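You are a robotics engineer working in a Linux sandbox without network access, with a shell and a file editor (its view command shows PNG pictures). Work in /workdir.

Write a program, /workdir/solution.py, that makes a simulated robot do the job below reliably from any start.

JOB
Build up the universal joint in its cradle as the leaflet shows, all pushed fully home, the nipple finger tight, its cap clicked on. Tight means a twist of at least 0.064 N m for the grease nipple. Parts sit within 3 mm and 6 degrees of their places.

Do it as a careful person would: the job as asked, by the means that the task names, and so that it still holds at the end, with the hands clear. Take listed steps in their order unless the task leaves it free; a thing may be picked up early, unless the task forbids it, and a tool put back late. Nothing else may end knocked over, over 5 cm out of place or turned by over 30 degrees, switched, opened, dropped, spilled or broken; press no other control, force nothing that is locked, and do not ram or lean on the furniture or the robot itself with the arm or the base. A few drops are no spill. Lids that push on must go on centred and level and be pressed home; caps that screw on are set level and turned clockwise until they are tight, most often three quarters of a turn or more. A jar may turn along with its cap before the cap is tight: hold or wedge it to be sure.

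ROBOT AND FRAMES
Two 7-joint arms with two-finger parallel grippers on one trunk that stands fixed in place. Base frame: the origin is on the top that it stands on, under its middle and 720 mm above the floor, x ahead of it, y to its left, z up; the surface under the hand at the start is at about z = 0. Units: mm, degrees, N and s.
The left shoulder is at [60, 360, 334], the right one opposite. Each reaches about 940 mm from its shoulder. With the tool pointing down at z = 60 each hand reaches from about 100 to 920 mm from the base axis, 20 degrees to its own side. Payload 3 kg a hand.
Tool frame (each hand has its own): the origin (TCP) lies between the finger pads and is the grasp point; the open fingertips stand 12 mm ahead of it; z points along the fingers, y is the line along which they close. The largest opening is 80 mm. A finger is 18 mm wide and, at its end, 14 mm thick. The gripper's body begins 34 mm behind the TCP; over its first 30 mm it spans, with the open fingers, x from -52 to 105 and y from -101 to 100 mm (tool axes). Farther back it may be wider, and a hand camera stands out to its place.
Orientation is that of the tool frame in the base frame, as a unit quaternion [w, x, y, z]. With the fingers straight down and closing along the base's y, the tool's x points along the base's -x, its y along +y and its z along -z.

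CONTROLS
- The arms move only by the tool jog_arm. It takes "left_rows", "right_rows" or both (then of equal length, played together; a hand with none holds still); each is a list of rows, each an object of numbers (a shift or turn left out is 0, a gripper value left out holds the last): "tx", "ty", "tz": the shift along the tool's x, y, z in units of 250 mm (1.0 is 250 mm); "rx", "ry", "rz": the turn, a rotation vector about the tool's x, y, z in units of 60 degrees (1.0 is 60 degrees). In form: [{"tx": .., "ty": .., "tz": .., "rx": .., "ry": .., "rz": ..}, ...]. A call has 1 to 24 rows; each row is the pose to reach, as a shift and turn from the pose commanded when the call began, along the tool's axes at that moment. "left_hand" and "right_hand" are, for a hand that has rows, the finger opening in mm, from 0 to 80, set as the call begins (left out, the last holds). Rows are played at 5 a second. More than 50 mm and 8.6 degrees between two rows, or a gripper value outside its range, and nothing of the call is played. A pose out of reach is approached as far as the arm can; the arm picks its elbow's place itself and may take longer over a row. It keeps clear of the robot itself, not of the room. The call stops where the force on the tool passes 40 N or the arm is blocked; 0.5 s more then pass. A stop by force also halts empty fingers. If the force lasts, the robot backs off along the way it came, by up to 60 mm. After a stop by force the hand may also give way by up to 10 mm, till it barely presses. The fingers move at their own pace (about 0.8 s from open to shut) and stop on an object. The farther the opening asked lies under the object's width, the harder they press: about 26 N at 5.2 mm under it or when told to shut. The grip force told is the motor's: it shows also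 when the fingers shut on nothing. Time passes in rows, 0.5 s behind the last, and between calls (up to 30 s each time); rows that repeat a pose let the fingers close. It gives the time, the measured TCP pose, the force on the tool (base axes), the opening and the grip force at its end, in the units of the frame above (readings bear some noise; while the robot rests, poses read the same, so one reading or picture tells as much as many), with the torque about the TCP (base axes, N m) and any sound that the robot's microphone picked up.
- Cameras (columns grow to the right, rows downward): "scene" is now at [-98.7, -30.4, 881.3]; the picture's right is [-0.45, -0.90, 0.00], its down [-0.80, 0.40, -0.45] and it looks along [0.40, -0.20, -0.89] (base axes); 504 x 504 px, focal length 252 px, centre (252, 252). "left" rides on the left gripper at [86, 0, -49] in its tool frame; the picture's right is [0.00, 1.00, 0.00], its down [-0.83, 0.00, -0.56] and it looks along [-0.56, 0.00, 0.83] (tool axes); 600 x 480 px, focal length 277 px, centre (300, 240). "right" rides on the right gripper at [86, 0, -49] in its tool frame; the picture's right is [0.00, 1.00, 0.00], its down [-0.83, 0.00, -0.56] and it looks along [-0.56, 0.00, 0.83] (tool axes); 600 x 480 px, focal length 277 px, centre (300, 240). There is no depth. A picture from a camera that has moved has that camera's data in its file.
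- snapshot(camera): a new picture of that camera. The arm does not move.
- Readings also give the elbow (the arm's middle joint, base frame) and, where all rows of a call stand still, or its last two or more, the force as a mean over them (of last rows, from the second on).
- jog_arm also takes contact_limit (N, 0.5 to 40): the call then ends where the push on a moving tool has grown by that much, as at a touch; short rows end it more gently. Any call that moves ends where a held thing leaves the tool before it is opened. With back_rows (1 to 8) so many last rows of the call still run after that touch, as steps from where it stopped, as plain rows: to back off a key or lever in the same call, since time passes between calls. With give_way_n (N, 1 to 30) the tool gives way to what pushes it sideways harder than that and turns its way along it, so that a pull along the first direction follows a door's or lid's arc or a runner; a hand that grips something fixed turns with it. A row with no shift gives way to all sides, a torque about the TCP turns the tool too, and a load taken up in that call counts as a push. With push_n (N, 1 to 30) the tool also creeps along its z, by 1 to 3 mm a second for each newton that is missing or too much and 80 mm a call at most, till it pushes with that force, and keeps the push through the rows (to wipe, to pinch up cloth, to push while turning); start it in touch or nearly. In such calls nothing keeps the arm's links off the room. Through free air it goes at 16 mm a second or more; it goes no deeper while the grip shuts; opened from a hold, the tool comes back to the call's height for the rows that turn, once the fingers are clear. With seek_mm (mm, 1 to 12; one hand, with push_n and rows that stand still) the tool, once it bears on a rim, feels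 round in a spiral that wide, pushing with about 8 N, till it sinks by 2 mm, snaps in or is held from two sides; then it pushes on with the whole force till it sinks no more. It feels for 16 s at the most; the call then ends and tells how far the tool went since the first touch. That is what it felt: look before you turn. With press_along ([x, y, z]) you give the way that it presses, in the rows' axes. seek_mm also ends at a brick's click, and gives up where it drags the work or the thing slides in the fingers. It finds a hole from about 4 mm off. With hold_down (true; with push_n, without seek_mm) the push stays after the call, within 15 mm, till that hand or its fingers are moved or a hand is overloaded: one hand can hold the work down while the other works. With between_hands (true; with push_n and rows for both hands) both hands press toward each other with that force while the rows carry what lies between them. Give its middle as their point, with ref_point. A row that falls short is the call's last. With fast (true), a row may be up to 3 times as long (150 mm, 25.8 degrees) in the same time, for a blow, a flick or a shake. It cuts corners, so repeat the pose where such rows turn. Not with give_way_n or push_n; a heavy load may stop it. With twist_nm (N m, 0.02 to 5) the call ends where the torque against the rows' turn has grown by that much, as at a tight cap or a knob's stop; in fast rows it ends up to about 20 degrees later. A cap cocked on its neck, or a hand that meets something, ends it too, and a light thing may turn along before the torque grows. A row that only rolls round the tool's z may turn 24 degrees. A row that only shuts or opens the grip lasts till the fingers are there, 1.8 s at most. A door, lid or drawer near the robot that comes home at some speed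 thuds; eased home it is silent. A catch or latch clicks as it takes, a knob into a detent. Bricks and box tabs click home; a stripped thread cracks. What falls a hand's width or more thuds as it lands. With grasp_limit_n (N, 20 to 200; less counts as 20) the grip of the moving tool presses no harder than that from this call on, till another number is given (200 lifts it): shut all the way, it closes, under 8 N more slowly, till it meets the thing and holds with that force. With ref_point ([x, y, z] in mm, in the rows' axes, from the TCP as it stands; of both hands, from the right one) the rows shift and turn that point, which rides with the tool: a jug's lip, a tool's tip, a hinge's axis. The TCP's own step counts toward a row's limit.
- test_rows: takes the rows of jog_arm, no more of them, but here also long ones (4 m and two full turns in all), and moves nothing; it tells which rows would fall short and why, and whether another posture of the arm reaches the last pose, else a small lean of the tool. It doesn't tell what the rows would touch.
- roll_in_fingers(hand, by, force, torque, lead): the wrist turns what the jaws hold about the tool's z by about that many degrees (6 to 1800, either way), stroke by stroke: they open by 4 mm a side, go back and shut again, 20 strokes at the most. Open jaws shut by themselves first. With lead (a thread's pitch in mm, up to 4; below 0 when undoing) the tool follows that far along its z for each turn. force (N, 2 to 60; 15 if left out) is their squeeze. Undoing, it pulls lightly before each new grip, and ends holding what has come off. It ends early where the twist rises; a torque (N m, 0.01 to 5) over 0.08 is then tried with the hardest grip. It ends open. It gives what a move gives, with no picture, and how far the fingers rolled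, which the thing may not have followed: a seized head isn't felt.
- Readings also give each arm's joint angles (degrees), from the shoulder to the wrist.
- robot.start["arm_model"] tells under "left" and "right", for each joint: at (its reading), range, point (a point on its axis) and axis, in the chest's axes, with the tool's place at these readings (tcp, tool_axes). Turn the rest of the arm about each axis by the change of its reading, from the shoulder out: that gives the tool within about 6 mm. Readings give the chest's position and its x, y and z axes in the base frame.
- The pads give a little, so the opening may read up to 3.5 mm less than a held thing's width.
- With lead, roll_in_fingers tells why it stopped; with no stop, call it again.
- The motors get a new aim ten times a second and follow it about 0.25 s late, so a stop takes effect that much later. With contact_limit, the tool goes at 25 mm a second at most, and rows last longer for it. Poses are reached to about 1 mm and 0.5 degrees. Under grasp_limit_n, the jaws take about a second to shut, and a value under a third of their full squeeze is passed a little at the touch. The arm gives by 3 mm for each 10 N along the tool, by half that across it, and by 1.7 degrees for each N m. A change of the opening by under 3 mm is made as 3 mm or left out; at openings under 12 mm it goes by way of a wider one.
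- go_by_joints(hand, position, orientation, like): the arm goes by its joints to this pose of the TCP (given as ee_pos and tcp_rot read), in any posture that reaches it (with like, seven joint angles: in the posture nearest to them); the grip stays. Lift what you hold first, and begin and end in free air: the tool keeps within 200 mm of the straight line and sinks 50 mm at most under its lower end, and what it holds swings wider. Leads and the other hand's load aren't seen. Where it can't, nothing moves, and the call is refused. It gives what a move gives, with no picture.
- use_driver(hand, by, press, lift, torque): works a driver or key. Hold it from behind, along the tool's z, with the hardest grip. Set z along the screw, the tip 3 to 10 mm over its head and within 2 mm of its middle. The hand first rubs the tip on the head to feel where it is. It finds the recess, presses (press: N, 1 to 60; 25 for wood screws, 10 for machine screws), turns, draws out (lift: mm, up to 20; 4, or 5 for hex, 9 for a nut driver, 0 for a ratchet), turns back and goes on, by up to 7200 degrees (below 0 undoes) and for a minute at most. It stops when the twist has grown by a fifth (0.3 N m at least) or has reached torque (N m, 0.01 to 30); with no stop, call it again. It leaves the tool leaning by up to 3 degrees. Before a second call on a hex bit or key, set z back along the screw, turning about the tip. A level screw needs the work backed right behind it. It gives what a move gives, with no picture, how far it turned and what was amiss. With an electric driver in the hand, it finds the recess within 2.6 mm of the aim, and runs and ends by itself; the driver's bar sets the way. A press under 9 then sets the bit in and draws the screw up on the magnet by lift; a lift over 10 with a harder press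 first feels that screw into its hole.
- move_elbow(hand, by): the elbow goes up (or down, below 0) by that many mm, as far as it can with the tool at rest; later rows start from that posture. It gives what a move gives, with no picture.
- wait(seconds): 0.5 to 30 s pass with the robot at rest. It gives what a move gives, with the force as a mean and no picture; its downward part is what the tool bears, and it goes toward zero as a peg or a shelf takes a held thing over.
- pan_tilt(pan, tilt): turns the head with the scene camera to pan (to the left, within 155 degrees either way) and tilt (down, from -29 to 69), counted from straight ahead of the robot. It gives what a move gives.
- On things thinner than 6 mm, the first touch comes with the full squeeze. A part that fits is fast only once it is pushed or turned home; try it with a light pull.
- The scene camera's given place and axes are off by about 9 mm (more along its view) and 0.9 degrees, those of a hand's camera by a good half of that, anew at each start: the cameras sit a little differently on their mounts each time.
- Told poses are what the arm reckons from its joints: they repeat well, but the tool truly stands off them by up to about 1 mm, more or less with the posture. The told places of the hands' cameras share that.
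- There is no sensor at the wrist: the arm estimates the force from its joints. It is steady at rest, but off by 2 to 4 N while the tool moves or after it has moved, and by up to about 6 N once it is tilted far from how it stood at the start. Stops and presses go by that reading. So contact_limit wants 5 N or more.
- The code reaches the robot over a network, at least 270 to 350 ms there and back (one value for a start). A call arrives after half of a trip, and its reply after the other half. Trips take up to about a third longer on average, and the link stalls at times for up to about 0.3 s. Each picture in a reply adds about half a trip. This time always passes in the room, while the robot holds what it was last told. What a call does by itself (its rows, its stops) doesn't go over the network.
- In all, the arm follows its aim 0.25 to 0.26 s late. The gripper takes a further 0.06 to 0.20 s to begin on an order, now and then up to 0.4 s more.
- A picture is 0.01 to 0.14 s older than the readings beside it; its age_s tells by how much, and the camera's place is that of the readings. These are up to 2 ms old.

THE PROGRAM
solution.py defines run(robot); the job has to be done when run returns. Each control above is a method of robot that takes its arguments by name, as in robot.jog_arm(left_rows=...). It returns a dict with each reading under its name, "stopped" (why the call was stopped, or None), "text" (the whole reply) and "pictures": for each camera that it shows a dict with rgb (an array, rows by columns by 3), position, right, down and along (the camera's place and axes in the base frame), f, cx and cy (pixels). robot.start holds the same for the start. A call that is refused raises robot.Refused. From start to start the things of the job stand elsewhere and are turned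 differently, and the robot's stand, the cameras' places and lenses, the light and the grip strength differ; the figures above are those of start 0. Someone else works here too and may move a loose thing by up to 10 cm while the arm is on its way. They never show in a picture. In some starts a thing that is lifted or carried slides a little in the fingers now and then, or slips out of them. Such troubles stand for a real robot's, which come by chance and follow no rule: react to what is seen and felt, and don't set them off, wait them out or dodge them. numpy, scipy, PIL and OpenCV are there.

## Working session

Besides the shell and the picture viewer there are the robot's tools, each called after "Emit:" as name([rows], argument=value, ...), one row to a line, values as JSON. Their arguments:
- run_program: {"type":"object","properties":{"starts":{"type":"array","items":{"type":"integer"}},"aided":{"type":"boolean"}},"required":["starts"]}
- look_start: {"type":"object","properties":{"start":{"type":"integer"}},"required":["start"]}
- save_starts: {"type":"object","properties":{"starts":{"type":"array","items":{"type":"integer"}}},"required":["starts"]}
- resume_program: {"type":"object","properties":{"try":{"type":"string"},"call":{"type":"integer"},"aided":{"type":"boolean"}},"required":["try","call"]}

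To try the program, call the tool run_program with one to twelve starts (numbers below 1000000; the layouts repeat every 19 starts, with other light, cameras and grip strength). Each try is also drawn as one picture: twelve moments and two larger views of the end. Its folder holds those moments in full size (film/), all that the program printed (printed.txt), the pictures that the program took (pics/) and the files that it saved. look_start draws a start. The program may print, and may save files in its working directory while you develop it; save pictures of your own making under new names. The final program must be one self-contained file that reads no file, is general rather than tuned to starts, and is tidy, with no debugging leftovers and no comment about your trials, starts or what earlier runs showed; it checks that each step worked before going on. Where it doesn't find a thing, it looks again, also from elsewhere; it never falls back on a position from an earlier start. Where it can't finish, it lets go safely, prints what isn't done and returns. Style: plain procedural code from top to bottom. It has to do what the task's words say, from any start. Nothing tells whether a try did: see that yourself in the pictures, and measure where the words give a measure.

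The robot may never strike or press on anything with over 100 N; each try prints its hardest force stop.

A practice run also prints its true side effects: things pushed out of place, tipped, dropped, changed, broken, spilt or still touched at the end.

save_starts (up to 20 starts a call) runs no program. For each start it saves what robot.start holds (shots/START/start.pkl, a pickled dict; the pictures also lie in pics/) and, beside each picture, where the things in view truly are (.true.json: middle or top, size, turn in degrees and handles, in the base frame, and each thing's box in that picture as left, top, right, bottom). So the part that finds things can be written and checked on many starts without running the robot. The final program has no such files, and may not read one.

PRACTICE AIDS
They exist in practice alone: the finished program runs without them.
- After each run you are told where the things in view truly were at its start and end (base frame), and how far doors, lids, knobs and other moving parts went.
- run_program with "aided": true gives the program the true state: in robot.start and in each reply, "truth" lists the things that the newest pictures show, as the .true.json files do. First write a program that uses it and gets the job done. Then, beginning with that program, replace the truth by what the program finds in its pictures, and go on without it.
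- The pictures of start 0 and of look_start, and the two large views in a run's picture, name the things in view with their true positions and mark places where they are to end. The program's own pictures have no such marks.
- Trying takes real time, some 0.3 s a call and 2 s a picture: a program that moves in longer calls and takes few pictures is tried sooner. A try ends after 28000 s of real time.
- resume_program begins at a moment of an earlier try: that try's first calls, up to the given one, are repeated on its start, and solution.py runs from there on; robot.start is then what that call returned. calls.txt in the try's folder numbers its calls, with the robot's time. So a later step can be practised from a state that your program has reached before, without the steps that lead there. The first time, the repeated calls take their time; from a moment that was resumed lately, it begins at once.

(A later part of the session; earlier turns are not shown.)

```bash
cd /workdir; cat src/50_vision.py src/55_models.py src/60_finding.py
```

```text
# ---------------------------------------------------------------- seeing
# Things are modelled as tubes (centre, axis, half length, outer radius, inner radius), a tube of no length
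# being a rim. They are found by laying the rims and the sides of the tubes on the edges in a picture.

NOMINAL_MOUNT = (np.array([86.0, 0.0, -49.3]), about(Y, -34.2) @ about(Z, 90))

# Edges of a finger in the tool frame, y counted from the face of its pad.
FINGER_EDGES = np.array([[(8.6, 9.5, -4), (8.6, 9.5, 9)], [(8.6, 2, 10), (8.6, 12, 10)],
                         [(8.6, 1.5, -5), (8.6, 8, -5)], [(-8.6, 1.5, -5), (-8.6, 7, -5)]])
FINGER_HULLS = ([(x, y, z) for x in (-9, 9) for y in (0, 14.5) for z in (-5, 10.5)],
                [(x, y, z) for x in (-10.5, 10.5) for y, z in ((9, -5), (15, -5), (28, -20), (8, -34), (28, -34))])


def told_camera(picture):
    axes = np.array([picture["right"], picture["down"], picture["along"]], float).T
    return np.array(picture["position"], float), Rotation.from_matrix(axes).as_matrix()


def view_of(camera, picture):
    view = {"camera": camera, "tool": told_camera(picture), "focal": picture["f"],
            "middle": np.array([picture["cx"], picture["cy"]]) - 0.5,
            "image": cv2.GaussianBlur(np.asarray(picture["rgb"], np.float32), (0, 0), 0.6)}
    if camera in HANDS:
        view["tool"] = shifted(compose(view["tool"], inverse(NOMINAL_MOUNT)), -STATE["told offset"][camera])
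        view["opening"] = float(reading(camera, "opening"))
    return view


def take_view(robot, camera):
    view = view_of(camera, robot.snapshot(camera=camera)["pictures"][camera])
    keep(view)  # DEV
    return view


def camera_of(view):
    return compose(view["tool"], STATE["mount"][view["camera"]])


def project(view, points):
    local = place(inverse(camera_of(view)), points)
    return local[..., :2] / np.maximum(local[..., 2:], 1.0) * view["focal"] + view["middle"]


def sample(image, pixels):
    """Values of an image at an array of pixels; black outside it."""
    flat = np.clip(pixels.reshape(-1, 2), -9, 9999).astype(np.float32)
    grid = np.resize(flat, (len(flat) // 1000 + 1, 1000, 2))
    values = cv2.remap(image, grid, None, cv2.INTER_LINEAR).reshape(-1, image.shape[2])
    return values[:len(flat)].reshape(pixels.shape[:-1] + image.shape[2:])


def in_sight(view, pixels):
    """Which pixels lie in the picture and clear of the fingers."""
    if "clear" not in view:
        clear = np.zeros(view["image"].shape[:2], np.uint8)
        clear[3:-3, 3:-3] = 1
        for side, hull in itertools.product((-1, 1), FINGER_HULLS):
            corners = place(view["tool"], (np.array(hull) + Y * view["opening"] / 2) * [1, side, 1])
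            cv2.fillConvexPoly(clear, cv2.convexHull(project(view, corners).round().astype(np.int32)), 0)
        view["clear"] = cv2.erode(clear, np.ones((3, 3), np.uint8)).astype(np.float32)[..., None]
    return sample(view["clear"], pixels)[..., 0] > 0.9


def hidden(points, eye, tubes):
    """Which points cannot be seen from the eye for these tubes."""
    centre, axis, half, outer, inner = (np.array(column, float) for column in zip(*tubes))
    start, ray = points[:, None] - centre, (eye - points)[:, None]
    along, rate = (start * axis).sum(-1), (ray * axis).sum(-1) + 1e-9
    ends = (np.multiply.outer([-1, 1], np.maximum(half - 0.1, 0))[:, None] - along) / rate
    first, last = np.maximum(ends.min(axis=0), 0), np.minimum(ends.max(axis=0), 1)
    start, ray = start - along[..., None] * axis, ray - rate[..., None] * axis
    nearest = np.clip(-(start * ray).sum(-1) / ((ray * ray).sum(-1) + 1e-9), first, last)
    radii = [length(start + ray * t[..., None]) for t in (nearest, first, last)]
    return ((first < last) & (radii[0] < outer - 0.1) & (np.maximum(radii[1], radii[2]) > inner + 0.1)).any(axis=1)


def outline(view, tubes, cover=()):
    """Points and directions of what can be seen of the rims and of the sides of the tubes."""
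    eye = camera_of(view)[0]
    points, tangents = [np.zeros((0, 3))], [np.zeros((0, 3))]
    for centre, axis, half, radius, _ in tubes:
        sideways = eye - centre - axis * ((eye - centre) @ axis) + 1e-6
        near, side = unit(sideways), unit(np.cross(axis, sideways))
        spacing = max(length(eye - centre) / 90, 0.8)
        if half == 0:
            angles = np.linspace(0, 2 * np.pi, 2 * int(np.pi * radius / spacing) + 8, endpoint=False)
            radial = np.outer(np.cos(angles), near) + np.outer(np.sin(angles), side)
            points.append(centre + radius * radial)
            tangents.append(np.cross(axis, radial))
        elif length(sideways) > radius:
            cosine = radius / length(sideways)
            run = np.outer(np.linspace(0.8 - half, half - 0.8, int(2 * half / spacing) + 2), axis)
            for sine in (-np.sqrt(1 - cosine ** 2), np.sqrt(1 - cosine ** 2)):
                points.append(centre + run + radius * (cosine * near + sine * side))
                tangents.append(np.tile(axis, (len(run), 1)))
    points, tangents = np.vstack(points), np.vstack(tangents)
    seen = in_sight(view, project(view, points)) & ~hidden(points, eye, list(tubes) + list(cover))
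    return points[seen], tangents[seen]


def silhouette(view, tubes, cover=()):
    """Points that show inside the shape of a part, and points that show just round it."""
    eye, centre = camera_of(view)[0], np.mean([piece[0] for piece in tubes], axis=0)
    size = max(length(middle - centre) + np.hypot(half, outer) for middle, _, half, outer, _ in tubes) + 5
    points = place((centre, upright(unit(centre - eye))), grid((size, size, 0), size / 14))
    points = points[in_sight(view, project(view, points))]
    inside, near, around = (hidden(2 * points - eye, eye, [(middle, axis, half + by, outer + by, inner and inner - by)
                                                           for middle, axis, half, outer, inner in tubes if half])
                            for by in (-0.3, 1.5, 5))
    if cover:
        inside &= ~hidden(points + unit(eye - centre) * (size - 5) * 0.8, eye, cover)
    return points[inside], points[around & ~near]


def normals_of(view, points, tangents):
    return unit(project(view, points + 0.1 * tangents) - project(view, points))[..., ::-1] * [1, -1]


def find_edges(view, points, tangents, reach):
    """For each point, the best edge across its line within reach: its pixel, its normal and a weight."""
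    pixels, normals = project(view, points), normals_of(view, points, tangents)
    across = np.arange(-reach - 1, reach + 1.01, 0.5)
    comb = pixels[:, None] + across[:, None] * normals[:, None]
    profile = sum(sample(view["image"], comb + k * normals[:, None, ::-1] * [1, -1]) for k in (-1.5, 0, 1.5)) / 3
    slope = length(profile[:, 2:] - profile[:, :-2])
    before, at, after = slope[:, :-2], slope[:, 1:-1], slope[:, 2:]
    score = np.where((at > before) & (at >= after), np.sqrt(at) * np.exp(-(across[2:-2] / reach) ** 2), 0)
    best = np.arange(len(points)), score.argmax(axis=1)
    offset = across[2:-2][best[1]] + 0.25 * (before - after)[best] / np.minimum((before - 2 * at + after)[best], -1e-6)
    weight = np.where(score[best] > 0, np.clip(at[best] / 15, 0, 1), 0)
    return pixels + np.clip(offset, -reach, reach)[:, None] * normals, normals, weight


def misfit(view, points, edges):
    return ((project(view, points) - edges[0]) * edges[1]).sum(axis=1) * edges[2]


def support(view, tubes, cover=()):
    """The share of the visible outline that lies on edges; 0 if hardly any of it is visible."""
    points, tangents = outline(view, tubes, cover)
    if len(points) < 5:
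        return 0.0
    pixels, _, weight = find_edges(view, points, tangents, 2.5)
    return float(np.mean((length(pixels - project(view, points)) < 1.2) * np.clip(weight * 2.5 - 0.5, 0, 1)))


def edge_scores(view, points, tangents, blur):
    """For many sets of points, how strongly edges run through them in the directions of the tangents."""
    if blur not in view:
        gx, gy = (cv2.Sobel(view["image"], cv2.CV_32F, *order) / 8 for order in ((1, 0), (0, 1)))
        xx, yy, xy = (gx * gx).sum(-1), (gy * gy).sum(-1), (gx * gy).sum(-1)
        field = np.dstack([xx - yy, 2 * xy]) / (xx + yy + 30)[..., None]
        view[blur] = cv2.GaussianBlur(field, (0, 0), blur)
    normals = normals_of(view, points, tangents)
    doubled = np.stack([normals[..., 0] ** 2 - normals[..., 1] ** 2, 2 * normals[..., 0] * normals[..., 1]], axis=-1)
    return (sample(view[blur], project(view, points)) * doubled).sum(axis=-1).mean(axis=-1)


def grid(spans, step):
    """All offsets within these spans."""
    return np.array(list(itertools.product(*(np.arange(-(span // step), span // step + 1) * step for span in spans))))


def search_pose(view, tubes, poses, shifts, cover=(), blur=1.0, reluctance=0.0, kind=None):
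    """Tries each pose of a model at all shifts. Gives the one that matches the picture best, and its score.

    With the kind of a part, its colour counts as well as its outline.
    """
    best, best_score = poses[0], -1.0
    for pose in poses:
        points, tangents = outline(view, moved(tubes, pose), cover)
        if len(points) >= 8:
            thin = len(points) // 200 + 1
            scores = edge_scores(view, points[::thin] + shifts[:, None], tangents[::thin], blur)
            scores -= reluctance * (length(shifts) + length(turn_vector(pose[1] @ poses[0][1].T)) / 4)
            if kind in COLOUR:
                scores += 0.5 * colour_contrast(view, kind, pose, cover, shifts)
            if scores.max() > best_score:
                best, best_score = shifted(pose, shifts[scores.argmax()]), scores.max()
    return best, best_score


def nudged(pose, change):
    return compose(pose, (change[:3], turn(change[3:])))


def fit_pose(views, tubes, pose, spread, cover=(), reaches=(4, 2.5, 1.5), prior=None):
    """Refines the pose of a model. Spread tells how far it may shift and turn from the prior, in its own axes."""
    prior = prior or pose
    shift, axes = compose(inverse(prior), pose)
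    change = np.r_[shift, turn_vector(axes)]
    for reach in reaches:
        pose = nudged(prior, change)
        found = []
        for view in views:
            points, tangents = outline(view, moved(tubes, pose), cover)
            if len(points):
                found.append((view, place(inverse(pose), points), find_edges(view, points, tangents, reach)))

        def residuals(trial):
            errors = np.concatenate([[0]] + [misfit(view, place(nudged(prior, trial), local), edges)
                                             for view, local, edges in found])
            return np.r_[softened(errors, reach / 4), trial / spread]

        change = least_squares(residuals, change, max_nfev=6).x
    return nudged(prior, change)


def softened(errors, scale):
    """Residuals in which far edges count for little."""
    return np.sign(errors) * scale * np.sqrt(np.log1p((errors / scale) ** 2))


def finger_outline(view):
    ends = FINGER_EDGES + Y * view["opening"] / 2
    points = np.vstack([np.linspace(a, b, 10) * [1, side, 1] for side in (-1, 1) for a, b in ends])
    tangents = np.vstack([np.tile(unit(b - a), (10, 1)) for side in (-1, 1) for a, b in ends])
    return place(view["tool"], points), tangents @ view["tool"][1].T


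# ---------------------------------------------------------------- what things look like

def rims(*pairs):
    return [(Z * z, Z, 0, radius, 0) for z, radius in pairs]


def tube(low, high, outer, inner=0):
    return [(Z * (low + high) / 2, Z, (high - low) / 2, outer, inner)]


def ring(half, outer, inner):
    return tube(-half, half, outer, inner) + rims(*itertools.product((-half, half), (outer, inner)))


JOURNAL_TUBES = tube(9.5, 30.5, 15) + tube(30.5, 61.5, 11) + rims((30.5, 15), (30.5, 11), (61.5, 11), (64, 9.2))
CROSS_TUBES = (rims((CROSS_TOP, 18), (CROSS_TOP, 6.6))
               + [piece for axis in JOURNALS for piece in moved(JOURNAL_TUBES, (np.zeros(3), upright(axis)))])
CROSS_BODY = (tube(-15, 15, 19) + tube(-12, 12, 21) + tube(-7, 7, 23.5) + [(*pin, 0) for pin in PINS]
              + [(axis * 62.7, axis, 1.3, 9.2, 0) for axis in JOURNALS])
CRADLE_TUBES = rims((BOARD_TOP + 6, 42))
PART_TUBES = {"dust ring": ring(2.5, 18, 11.3),
              "seal": ring(3, 17.5, 11.3),
              "cup": tube(-12.7, 12.7, 19) + rims((-13.5, 18.2), (-13.5, 14.3), (-12.7, 19), (9, 19), (13.5, 18.2)),
              "nipple": (tube(-12.5, -5, 5.8) + tube(-5, 2.5, 7.3) + tube(3, 12.5, 2.4)
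                         + rims((-13, 5.8), (3, 7.15), (3, 4.2), (9.9, 3.4), (13, 2.4))),
              "cap": tube(-7, 4.8, 7) + tube(4.8, 7, 5.6) + rims((-7, 7.1), (4.8, 7.1), (7, 5.6))}

# Weights of red, green and blue that bring out a colour.
TINTS = {"red": (1.0, -1.5, 0.0), "blue": (-1.0, 0.0, 1.0), "yellow": (0.0, 1.0, -1.0)}
COLOUR = {"dust ring": "yellow", "seal": "red", "nipple": "yellow", "cap": "yellow"}
TINT_RANGE = {"yellow": (0.09, 0.19), "red": (-0.05, 0.15)}


def tint(view, colour, points):
    """How much of a colour the picture shows at these points."""
    if colour not in view:
        view[colour] = (view["image"] @ np.float32(TINTS[colour]) / (view["image"].sum(axis=-1) + 30))[..., None]
    return sample(view[colour], project(view, points))[..., 0]


def colour_contrast(view, kind, pose, cover=(), shifts=np.zeros((1, 3))):
    """For each shift of a part, by how much (up to 1) it has more of its colour than what lies round it."""
    shares = []
    for points in silhouette(view, moved(PART_TUBES[kind], pose), cover):
        tints = tint(view, COLOUR[kind], points[::len(points) // 80 + 1] + shifts[:, None]) if len(points) else [[0]]
        shares.append(np.interp(tints, TINT_RANGE[COLOUR[kind]], (0, 1)).mean(axis=1))
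    return shares[0] - shares[1]


def is_seen(view, kind, pose, cover, least_contrast):
    """Whether a picture shows a part in this pose, by its outline and its colour."""
    share = support(view, moved(PART_TUBES[kind], pose), cover)
    contrast = colour_contrast(view, kind, pose, cover)[0] if kind in COLOUR else 1
    print(f'      support {share:.2f} contrast {contrast:.2f}')  # DEV
    shown(view, moved(PART_TUBES[kind], pose), cover)  # DEV
    return share > 0.4 and contrast > least_contrast


def circle(radius, count):
    return about(Z, np.arange(count) * 360 / count) @ (X * radius)


def tubes_of(parts):
    return [piece for part in parts for piece in moved(PART_TUBES[part["kind"]], pose_of(part))]


def cross_model():
    """The cross and the parts that are home on it, in its own frame."""
    fitted = [part for part in parts_on("cross") if part["home"]]
    return CROSS_TUBES + moved(tubes_of(fitted), inverse(STATE["cross"]))


def cross_cover():
    """What else may hide the edges of the cross."""
    loose = [part for part in parts_on("cross", *HANDS) if not part["home"]]
    return moved(CROSS_BODY, STATE["cross"]) + tubes_of(loose)


# ---------------------------------------------------------------- finding the kit

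def spot_kit(view):
    """A rough pose of the kit, from the blue foot of its cradle and its row of red seals; None if they do not show."""
    spots = grid((500, 800, 0), 6) + [550, 0, BOARD_THICKNESS - BOARD_TOP]
    foot = spots[:, None] + Z * (BOARD_TOP + 6)
    blue = tint(view, "blue", foot + circle(28, 8)).mean(axis=1) - tint(view, "blue", foot + circle(58, 8)).mean(axis=1)
    best = np.argsort(-blue)[:300]
    turns = about(Z, np.arange(0, 360, 1.5))
    seals = np.array(HOLDERS["seal"]) + Z * 7
    row = np.vstack([seals, (seals[1:] + seals[:-1]) / 2])
    red = tint(view, "red", spots[best, None, None] + row @ turns.transpose(0, 2, 1))
    stripes = np.sort(red[..., :4])[..., 1:].mean(axis=-1) - red[..., 4:].mean(axis=-1)
    score = stripes + np.minimum(blue[best, None], 0.12) * 2
    spot, yaw = np.unravel_index(score.argmax(), score.shape)
    print('spot_kit', spots[best[spot]], yaw * 1.5, blue[best[spot]], stripes[spot, yaw])  # DEV
    if blue[best[spot]] > 0.05 and stripes[spot, yaw] > 0.12:
        return spots[best[spot]], turns[yaw]
    return None


def look_from_above(robot, hands, targets, openings=itertools.repeat(None)):
    """Pictures of (point, distance) targets, all taken with the tool turned the same, handy way."""
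    options = []
    for hand, yaw, pitch, lean in itertools.product(hands, range(0, 360, 30), (10, 34, 52), (-25, 0, 25)):
        axes = about(Z, yaw) @ DOWN @ about(X, lean) @ about(Y, pitch)
        eye, sight = compose((np.zeros(3), axes), STATE["mount"][hand])
        stroke = [(point - sight @ [0, -0.08 * distance, distance] - eye, axes) for point, distance in targets]
        bonus = angle_between(axes[:, 2], -Z) / 150 - angle_between(sight[:, 2], -Z) / 120
        options += [(merit + bonus, *rest) for merit, *rest in ranked(hand, [stroke[:1] + stroke], [80])]
    hand, stroke = begin_best(robot, options)
    views = []
    for pose, opening in zip(stroke[1:] if hand else [], openings):
        if pose is not stroke[0] or opening is not None:
            move(robot, hand, (pose, 25), (pose, 25), (pose, 25), opening=opening)
        views.append(take_view(robot, hand))
    return views


def fit_mount(views, cross_views, reaches):
    """Corrects where a camera sits on its hand, from its pictures of the fingers and of the cross."""
    hand, cross = views[0]["camera"], STATE["cross"]
    shift, axes = compose(inverse(NOMINAL_MOUNT), STATE["mount"][hand])
    change = np.r_[shift, turn_vector(axes), np.zeros(6)]
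    spread = np.array([6, 6, 6, 0.4, 0.4, 0.4, 9, 9, 5, 0.1, 0.1, 5])

    def adopt(trial):
        STATE["mount"][hand], STATE["cross"] = nudged(NOMINAL_MOUNT, trial[:6]), nudged(cross, trial[6:])

    for reach in reaches:
        fingers = [(view, finger_outline(view)[0], find_edges(view, *finger_outline(view), reach)) for view in views]
        crosses = []
        for view in cross_views:
            view.pop("clear", None)
            points, tangents = outline(view, moved(CROSS_TUBES, STATE["cross"]), cross_cover())
            crosses.append((view, place(inverse(STATE["cross"]), points), find_edges(view, points, tangents, reach)))

        def residuals(trial):
            adopt(trial)
            errors = [misfit(view, points, edges) for view, points, edges in fingers]
            errors += [misfit(view, place(STATE["cross"], local), edges) for view, local, edges in crosses]
            return np.r_[softened(np.concatenate(errors), reach / 4), trial / spread]

        change = least_squares(residuals, change, max_nfev=8).x
        adopt(change)
    print('   mount', hand, change.round(2))  # DEV


def search_cross(view, span):
    """Looks for the cross up to this far from where it was thought to be."""
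    turned = [spun(STATE["cross"], yaw) for yaw in sorted(range(-span // 4, span // 4 + 1, 3), key=abs)]
    STATE["cross"] = search_pose(view, cross_model() + CRADLE_TUBES, turned, grid((span, span, 0), 3), blur=2.0)[0]


def calibrate(robot, hand):
    """Measures the camera's place on the hand, and the pose of the cross. Gives an overview, or None if it fails."""
    centre, own_side = STATE["cross"][0], -Y @ MIRROR[hand]
    targets = [(centre + own_side * 70, 350), (centre, 250), (centre + X * 45, 200), (centre - own_side * 35, 185)]
    views = look_from_above(robot, [hand], targets, (80, 55, 20, 70))
    if not views:
        return None
    STATE["mount"][hand] = NOMINAL_MOUNT
    shifts, scores = grid((15, 15, 15), 1.5), 0
    for view in views:
        points, tangents = finger_outline(view)
        scores = scores + edge_scores(view, points - (shifts @ view["tool"][1].T)[:, None], tangents, 1.5)
    STATE["mount"][hand] = shifted(NOMINAL_MOUNT, shifts[scores.argmax()])
    fit_mount(views, [], (5, 3))
    search_cross(views[1], 60)
    fit_mount(views, views, (6, 4, 2.5, 1.5))
    # Each arm is a little off in its own way, so the kit is put halfway between what the two have measured.
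    STATE["kit"] = (STATE["cross"][0] + (STATE["cross"][0] if hand == "right" else centre)) / 2, STATE["cross"][1]
    supports = [support(view, moved(CROSS_TUBES, STATE["cross"]), cross_cover()) for view in views]
    print('   calibrated', hand, STATE["cross"][0].round(2), turn_vector(STATE["cross"][1]).round(2), np.round(supports, 2))  # DEV
    return views[0] if min(supports) > 0.4 else None


def find_kit(robot):
    """Finds the kit with the head's camera and measures it with those of both hands. Gives their overviews."""
    for pan in (None, 0, -35, 35, -15):
        if pan is None:
            view = view_of("scene", robot.start["pictures"]["scene"])
        else:
            STATE["readings"] = robot.pan_tilt(pan=pan, tilt=60)
            view = take_view(robot, "scene")
        STATE["kit"] = STATE["cross"] = spot_kit(view)
        if STATE["kit"] is not None:
            overviews = list(itertools.takewhile(bool, (calibrate(robot, hand) for hand in HANDS[::-1])))
            if len(overviews) == len(HANDS):
                return overviews
    return []


def spot_cap(view):
    """Small yellow spots on and round the board that no known part explains, as (score, pose), the best first."""
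    spots = place(STATE["kit"], grid((300, 400, 0), 2.5) + [20, 0, BOARD_TOP + HALF["cap"]])
    spots = spots[off_board(spots) < 130]
    spots[off_board(spots) > 0, 2] -= BOARD_THICKNESS
    eye, axes = camera_of(view)
    inside, outside = (tint(view, "yellow", spots[:, None] + circle(radius, 8) @ axes.T) for radius in (3.5, 14))
    scores = (np.sort(inside)[:, 2] - np.sort(outside)[:, -2]) * in_sight(view, project(view, spots))
    known = [(centre, axis, half + 4, radius + 4, 0) for centre, axis, half, radius in obstacles()]
    found = []
    for k in np.argsort(-scores)[:400]:
        if scores[k] > 0.03 and all(length(spots[k] - pose[0]) > 20 for _, pose in found):
            found.append((scores[k], (spots[k], np.eye(3))))
    print('   spot_cap', [(round(float(score), 3), pose[0].round().tolist(), bool(hidden(pose[0][None], eye, known)[0])) for score, pose in found[:6]])  # DEV
    return [(score, pose) for score, pose in found if not hidden(pose[0][None], eye, known)[0]]
```

```bash
cd /workdir; cat src/65_measuring.py src/70_grips.py
```

```text
# ---------------------------------------------------------------- measuring close up

def measure_cross(view):
    """Corrects the pose of the cross, and of the kit with it. Tells whether the cross was seen."""
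    tubes, cover, before = cross_model(), cross_cover(), STATE["cross"]
    level = np.r_[before[0][:2], STATE["kit"][0][2]], about(Z, turn_vector(before[1])[2])
    pose = search_pose(view, tubes, [level], grid((5, 5, 1), 1), cover)[0]
    pose = fit_pose([view], tubes, pose, np.array([3, 3, 0.5, 0.1, 0.1, 2]), cover, (4, 2.5, 2, 1.5))
    share = support(view, moved(tubes, pose), cover)
    print(f'   cross v{view.get("n")}', pose[0].round(2), turn_vector(pose[1]).round(2), round(share, 2))  # DEV
    shown(view, moved(tubes, pose), cover)  # DEV
    if share > 0.4:
        STATE["kit"], STATE["cross"] = shifted(STATE["kit"], (pose[0] - before[0]) * [1, 1, 0]), pose
    return share > 0.4


def measure_kit(views):
    """Corrects how the board is turned, from the parts that wait in their holders."""
    waiting = moved(tubes_of(parts_on("kit")), inverse(STATE["kit"]))
    turned = [spun(STATE["kit"], yaw) for yaw in sorted(np.arange(-6, 6.1, 0.5), key=abs)]
    pose = search_pose(views[0], waiting + CRADLE_TUBES, turned, grid((2, 2, 0), 1), reluctance=0.002)[0]
    STATE["kit"] = fit_pose(views, waiting + CRADLE_TUBES, pose, np.array([1, 1, 0.01, 0.01, 0.01, 0.5]), (), (2.5, 1.5))
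    print('   kit', STATE["kit"][0].round(2), turn_vector(STATE["kit"][1]).round(2), [round(support(view, moved(waiting, STATE["kit"])), 2) for view in views if waiting])  # DEV
    shown(views[0], moved(waiting + CRADLE_TUBES, STATE["kit"]))  # DEV


def measure_resting(view, part):
    """Corrects the pose of a part that waits to be picked up. Tells whether it was seen."""
    tubes, before = PART_TUBES[part["kind"]], pose_of(part)
    cover = tubes_of(others(parts_on("kit"), [part])) + holder_tubes()
    pose = search_pose(view, tubes, [before], grid((10, 10, 0), 0.8), cover, reluctance=0.01, kind=part["kind"])[0]
    model = moved(tubes, (np.zeros(3), pose[1]))
    centre, axes = fit_pose([view], model, (pose[0], np.eye(3)), np.array([2, 2, 0.3, 1, 1, 2]), cover, (2.5, 1.5))
    pose = centre, axes @ pose[1]
    print(f'   resting v{view.get("n")}', part["kind"], pose[0].round(2), (pose[0] - before[0]).round(2), pose[1][:, 2].round(2), end='')  # DEV
    seen = is_seen(view, part["kind"], pose, cover, 0.5)
    if seen:
        note_pose(part, "kit", pose)
    return seen


def holder_tubes():
    stands = [(np.array(centre) - Z * 12, Z, 7, 14, 0) for centre in HOLDERS["nipple"]]
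    return moved(stands, STATE["kit"])


def measure_held_ring(view, part):
    """A held ring is seen edge-on. Its far end stands out; its near end is only used once it is known to have slid."""
    centre, axes = part["pose"]
    model = moved(PART_TUBES[part["kind"]][:1], (np.zeros(3), axes))
    expected = compose(view["tool"], (centre, np.eye(3)))
    near_end = moved([((12, 0, -6), Y, 9, 13, 0)], view["tool"])
    shifts = grid((8, 0, 9), 0.5)
    for likely in (length(shifts) == 0, abs(shifts[:, 0]) < 1.2 + 0.35 * shifts[:, 2], length(shifts) < 9):
        pose = search_pose(view, model, [expected], shifts[likely] @ view["tool"][1].T, reluctance=0.01)[0]
        pose = fit_pose([view], model, pose, np.array([0.5, 0.01, 0.5, 0.01, 0.01, 0.01]), near_end, (2.5, 1.5))
        end = outline(view, moved(model, pose), near_end)[0]
        inside, outside = (tint(view, COLOUR[part["kind"]], end + (pose[0] - end) * by) for by in (0.05, -0.05))
        share = support(view, moved(model, pose), near_end)
        print(f'   held v{view.get("n")}', part["kind"], likely.sum(), compose(inverse(expected), pose)[0].round(2), round(share, 2), np.round([inside.mean(), outside.mean()], 2))  # DEV
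        if share > 0.6 and np.median(inside - outside) > 0.04:
            shown(view, moved(model, pose))  # DEV
            part["pose"] = place(inverse(view["tool"]), pose[0]), axes
            return True
    return False


def measure_held(view, part, cover=()):
    """Corrects the pose of a part in the fingers, where it may have slid or swung. Tells whether it was seen."""
    if part["kind"] in RINGS:
        return measure_held_ring(view, part)
    centre, axes = part["pose"]
    model = moved(PART_TUBES[part["kind"]], (np.zeros(3), axes))
    expected = compose(view["tool"], (centre, np.eye(3)))
    tilted = [(expected[0], expected[1] @ about(Y, tilt)) for tilt in sorted(range(-20, 21, 5), key=abs)]
    pose = search_pose(view, model, tilted, grid((8, 0, 8), 0.7) @ view["tool"][1].T, cover, reluctance=0.02)[0]
    slid = length(pose[0] - expected[0]) > 2.5 or length(turn_vector(pose[1] @ expected[1].T)) > 6
    spread = np.array([1.5, 0.2, 1.5 if slid else 0.5, 0.5, 3 if slid else 1, 0.5])
    pose = fit_pose([view], model, pose, spread, cover, (2.5, 1.5), pose if slid else expected)
    share = support(view, moved(model, pose), cover)
    print(f'   held v{view.get("n")}', part["kind"], compose(inverse(expected), pose)[0].round(2), turn_vector(expected[1].T @ pose[1]).round(1), 'SLID' if slid else '', round(share, 2))  # DEV
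    shown(view, moved(model, pose), cover)  # DEV
    if share > 0.35:
        part["pose"] = compose(inverse(view["tool"]), (pose[0], pose[1] @ axes))
    return share > 0.35


def seat(axis, distance):
    """The pose of a part that sits this far out along an axis of the cross."""
    return compose(STATE["cross"], (axis * distance, upright(axis)))


def distance_out(pose, axis):
    return place(inverse(STATE["cross"]), pose[0]) @ axis


def measure_seated(view, part, low, high):
    """Corrects how far out on its seat a part sits, between these bounds. Tells whether it was seen there."""
    tubes, axis = PART_TUBES[part["kind"]], part["seat"]
    cover = moved(CROSS_TUBES + CROSS_BODY, STATE["cross"]) + tubes_of(others(parts_on("cross"), [part]))
    middle = seat(axis, (low + high) / 2)
    pose = search_pose(view, tubes, [middle], grid((0, 0, (high - low) / 2), 0.5) @ middle[1].T, cover, kind=part["kind"])[0]
    pose = fit_pose([view], tubes, pose, np.array([0.2, 0.2, 2, 1, 1, 0.1]), cover, (2.5, 1.5))
    print(f'   seated v{view.get("n")}', part["kind"], axis, round(distance_out(pose, axis), 2), 'tilt', round(angle_between(pose[1][:, 2], middle[1][:, 2]), 1), end='')  # DEV
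    seen = is_seen(view, part["kind"], pose, cover, 0.25)
    if seen:
        note_pose(part, "cross", seat(axis, distance_out(pose, axis)))
    return seen



# ---------------------------------------------------------------- ways to hold and to push a part
# A grip is a tool pose in the frame of the part.

SIDE_ON = np.column_stack([Z, Y, -X])
OPENING = {"dust ring": 18.0, "seal": 18.0, "cup": 50.0, "nipple": 28.0, "cap": 26.0}
RELEASE = {"dust ring": 12.0, "seal": 12.0, "cup": 47.0, "nipple": 25.0, "cap": 24.0}
PUSH_OPENING = {"dust ring": 26.0, "seal": 26.0, "cup": 20.0, "cap": 0.0}

# How far from the middle of the cross a part is still clear of its seat, from where on it stays when let go,
# and how far in the hand takes it.
CLEAR = {"dust ring": 71.0, "seal": 71.0, "cup": 82.0, "nipple": 35.0, "cap": 47.0}
ENGAGED = {"dust ring": 58.7, "seal": 58.7, "cup": 66.0, "nipple": 29.0, "cap": 37.0}
TAKEN_TO = {"dust ring": 54.0, "seal": 57.3, "cup": 53.0, "nipple": 25.5, "cap": 28.0}

FAIR_MERIT = 0.2


def both_ways(grips):
    return [spun(grip, angle) for grip in grips for angle in (0, 180)]


def tip_depth(tilt):
    """How far the lowest corner of the fingertips lies under the TCP when the tool leans."""
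    return FINGERTIP * np.cos(np.radians(tilt)) + PAD_HALF_WIDTH * abs(np.sin(np.radians(tilt)))


def from_the_end(tip_height, tilts):
    """Grips from the outer end of a part, with the lowest corner of the fingertips at a height along it."""
    return both_ways((Z * (tip_height + tip_depth(tilt)), about(Y, tilt - 90) @ SIDE_ON) for tilt in tilts)


def grips_for(kind):
    """Rings are pinched by their wall, at one side; cups are held across, nipple and cap from above."""
    if kind in RINGS:
        return [compose(grip, (-X * 21.6, np.eye(3))) for grip in both_ways([spun((X * 7, SIDE_ON), 90)])]
    if kind == "cup":
        return both_ways((X * (tip_depth(tilt) - 9), about(Y, tilt) @ SIDE_ON) for tilt in range(-40, 41, 10))
    if kind == "nipple":
        return from_the_end(-3.5, [0, 15, 30, 45])
    return from_the_end(-5, [0, 15]) + [shifted(grip, X * 6) for grip in from_the_end(-5, [25, 40, 52])]


def pushes_for(kind):
    """Tool poses that touch a part's outer face: astride the journal, or with the fingertips on the cap."""
    if kind == "cap":
        return from_the_end(HALF[kind], [0, 15, 30])
    return both_ways([(X * 3.5 + Z * (HALF[kind] + PAD_HALF_WIDTH), SIDE_ON)])


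def from_above(pose, grip, step):
    """The angles by which a grip may be turned round a part so that the hand still comes from above."""
    return [angle for angle in np.arange(0, 360, step) if compose(spun(pose, angle), grip)[1][2, 2] < -0.55]


def pick_strokes(part, grip):
    """Strokes that come down on a part and take it up, or off the journal on which it hangs."""
    pose, kind = pose_of(part), part["kind"]
    if part["on"] == "cross":
        strokes = seat_strokes(part["seat"], grip, CLEAR[kind], distance_out(pose, part["seat"]))
        return [stroke[::-1] for stroke in strokes]
    strokes = []
    for angle in from_above(pose, grip, {"nipple": 60, "cup": 7.5}.get(kind, 15)):
        # A hand that leans sideways takes a cup higher up, to keep its lower finger off the frame.
        rise = min(13.5 * abs(np.sin(np.radians(angle))), 3.5) if kind == "cup" else 0
        grasp = compose(spun(pose, angle), shifted(grip, X * rise))
        strokes.append([backed(grasp, 60), grasp, shifted(grasp, Z * 20), shifted(grasp, Z * 110)])
    return strokes


def seat_strokes(axis, grip, outer, inner):
    """Strokes that come down beside a seat and then go in along it."""
    strokes = []
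    for angle in from_above(seat(axis, 0), grip, 30 if axis[2] else 15):
        start, end = (compose(spun(seat(axis, distance), angle), grip) for distance in (outer, inner))
        strokes.append([backed(start, 40), start, end, backed(end, 60)])
    return strokes


def place_options(hand, part, axis, grip):
    kind = part["kind"]
    strokes = seat_strokes(axis, grip, CLEAR[kind], max(TAKEN_TO[kind], HOME[kind]))
    without = [part] + [fitted for fitted in parts_on("cross") if fitted["kind"] == "nipple"]
    return ranked(hand, strokes, [RELEASE[kind], WIDTH[kind]], without)


def ways_to_pick(part):
    """For each hand and grip that can pick a part up, the options to do so."""
    kind, ways = part["kind"], {}
    for hand, (number, grip) in itertools.product(HANDS, enumerate(grips_for(kind))):
        options = ranked(hand, pick_strokes(part, grip), [OPENING[kind], WIDTH[kind]], [part])
        if options:
            ways[hand, number] = options[:10]
    return ways


def ways_to_place(part, axis, holds):
    """For each of these hands and grips, the options to put a part on a seat."""
    grips = grips_for(part["kind"])
    return {(hand, number): place_options(hand, part, axis, grips[number])[:10] for hand, number in holds}


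def carries(picking, placing):
    """The options to pick a part up, each rated together with the best way to put it down afterwards."""
    return [(max(min(merit, put[0]) + (merit + put[0]) / 5 - effort(posture, put[3]) for put in placing[hold]),
             hand, stroke, posture)
            for hold in picking if placing[hold] for merit, hand, stroke, posture in picking[hold]]


def best_merit(options):
    return max([option[0] for option in options], default=-2)


def seats_for(part):
    """The goal of a part, and then the free journals on which it could change hands or grips."""
    taken = [fitted["seat"] for fitted in others(parts_on("cross"), [part]) if fitted["kind"] == part["kind"]]
    free = [axis for axis in JOURNALS if all(axis @ other < 1 for other in taken + [part["goal"]])]
    return [part["goal"]] + ([] if part["goal"][2] else free)


def plan_carry(part):
    """The seat to take a part to, and the options to pick it up for that: straight to its goal if that is fair."""
    picking, plans = ways_to_pick(part), []
    for axis in seats_for(part)[:1 if part["on"] == "cross" else None]:
        plans.append((axis, carries(picking, ways_to_place(part, axis, picking))))
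        if best_merit(plans[-1][1]) > FAIR_MERIT:
            break
    return max(plans, key=lambda plan: best_merit(plan[1]) - 0.15 * (plan is not plans[0]))


def share_out(parts):
    """These parts in the order of the journals that get them, so that the hardest carry is the easiest."""
    picking = [ways_to_pick(part) for part in parts]
    placing = [ways_to_place(parts[0], axis, set().union(*picking)) for axis in JOURNALS]
    table = np.array([[best_merit(carries(picks, puts)) for puts in placing] for picks in picking])
    print('   share', parts[0]["kind"], '\n', table.round(2))  # DEV
    table[:, 0] = np.maximum(table[:, 0], np.minimum(table[:, 1:].max(axis=1), FAIR_MERIT))
    orders = itertools.permutations(range(len(parts)))
    return [parts[k] for k in max(orders, key=lambda order: sorted(table[order, range(len(parts))].round(2)))]
```

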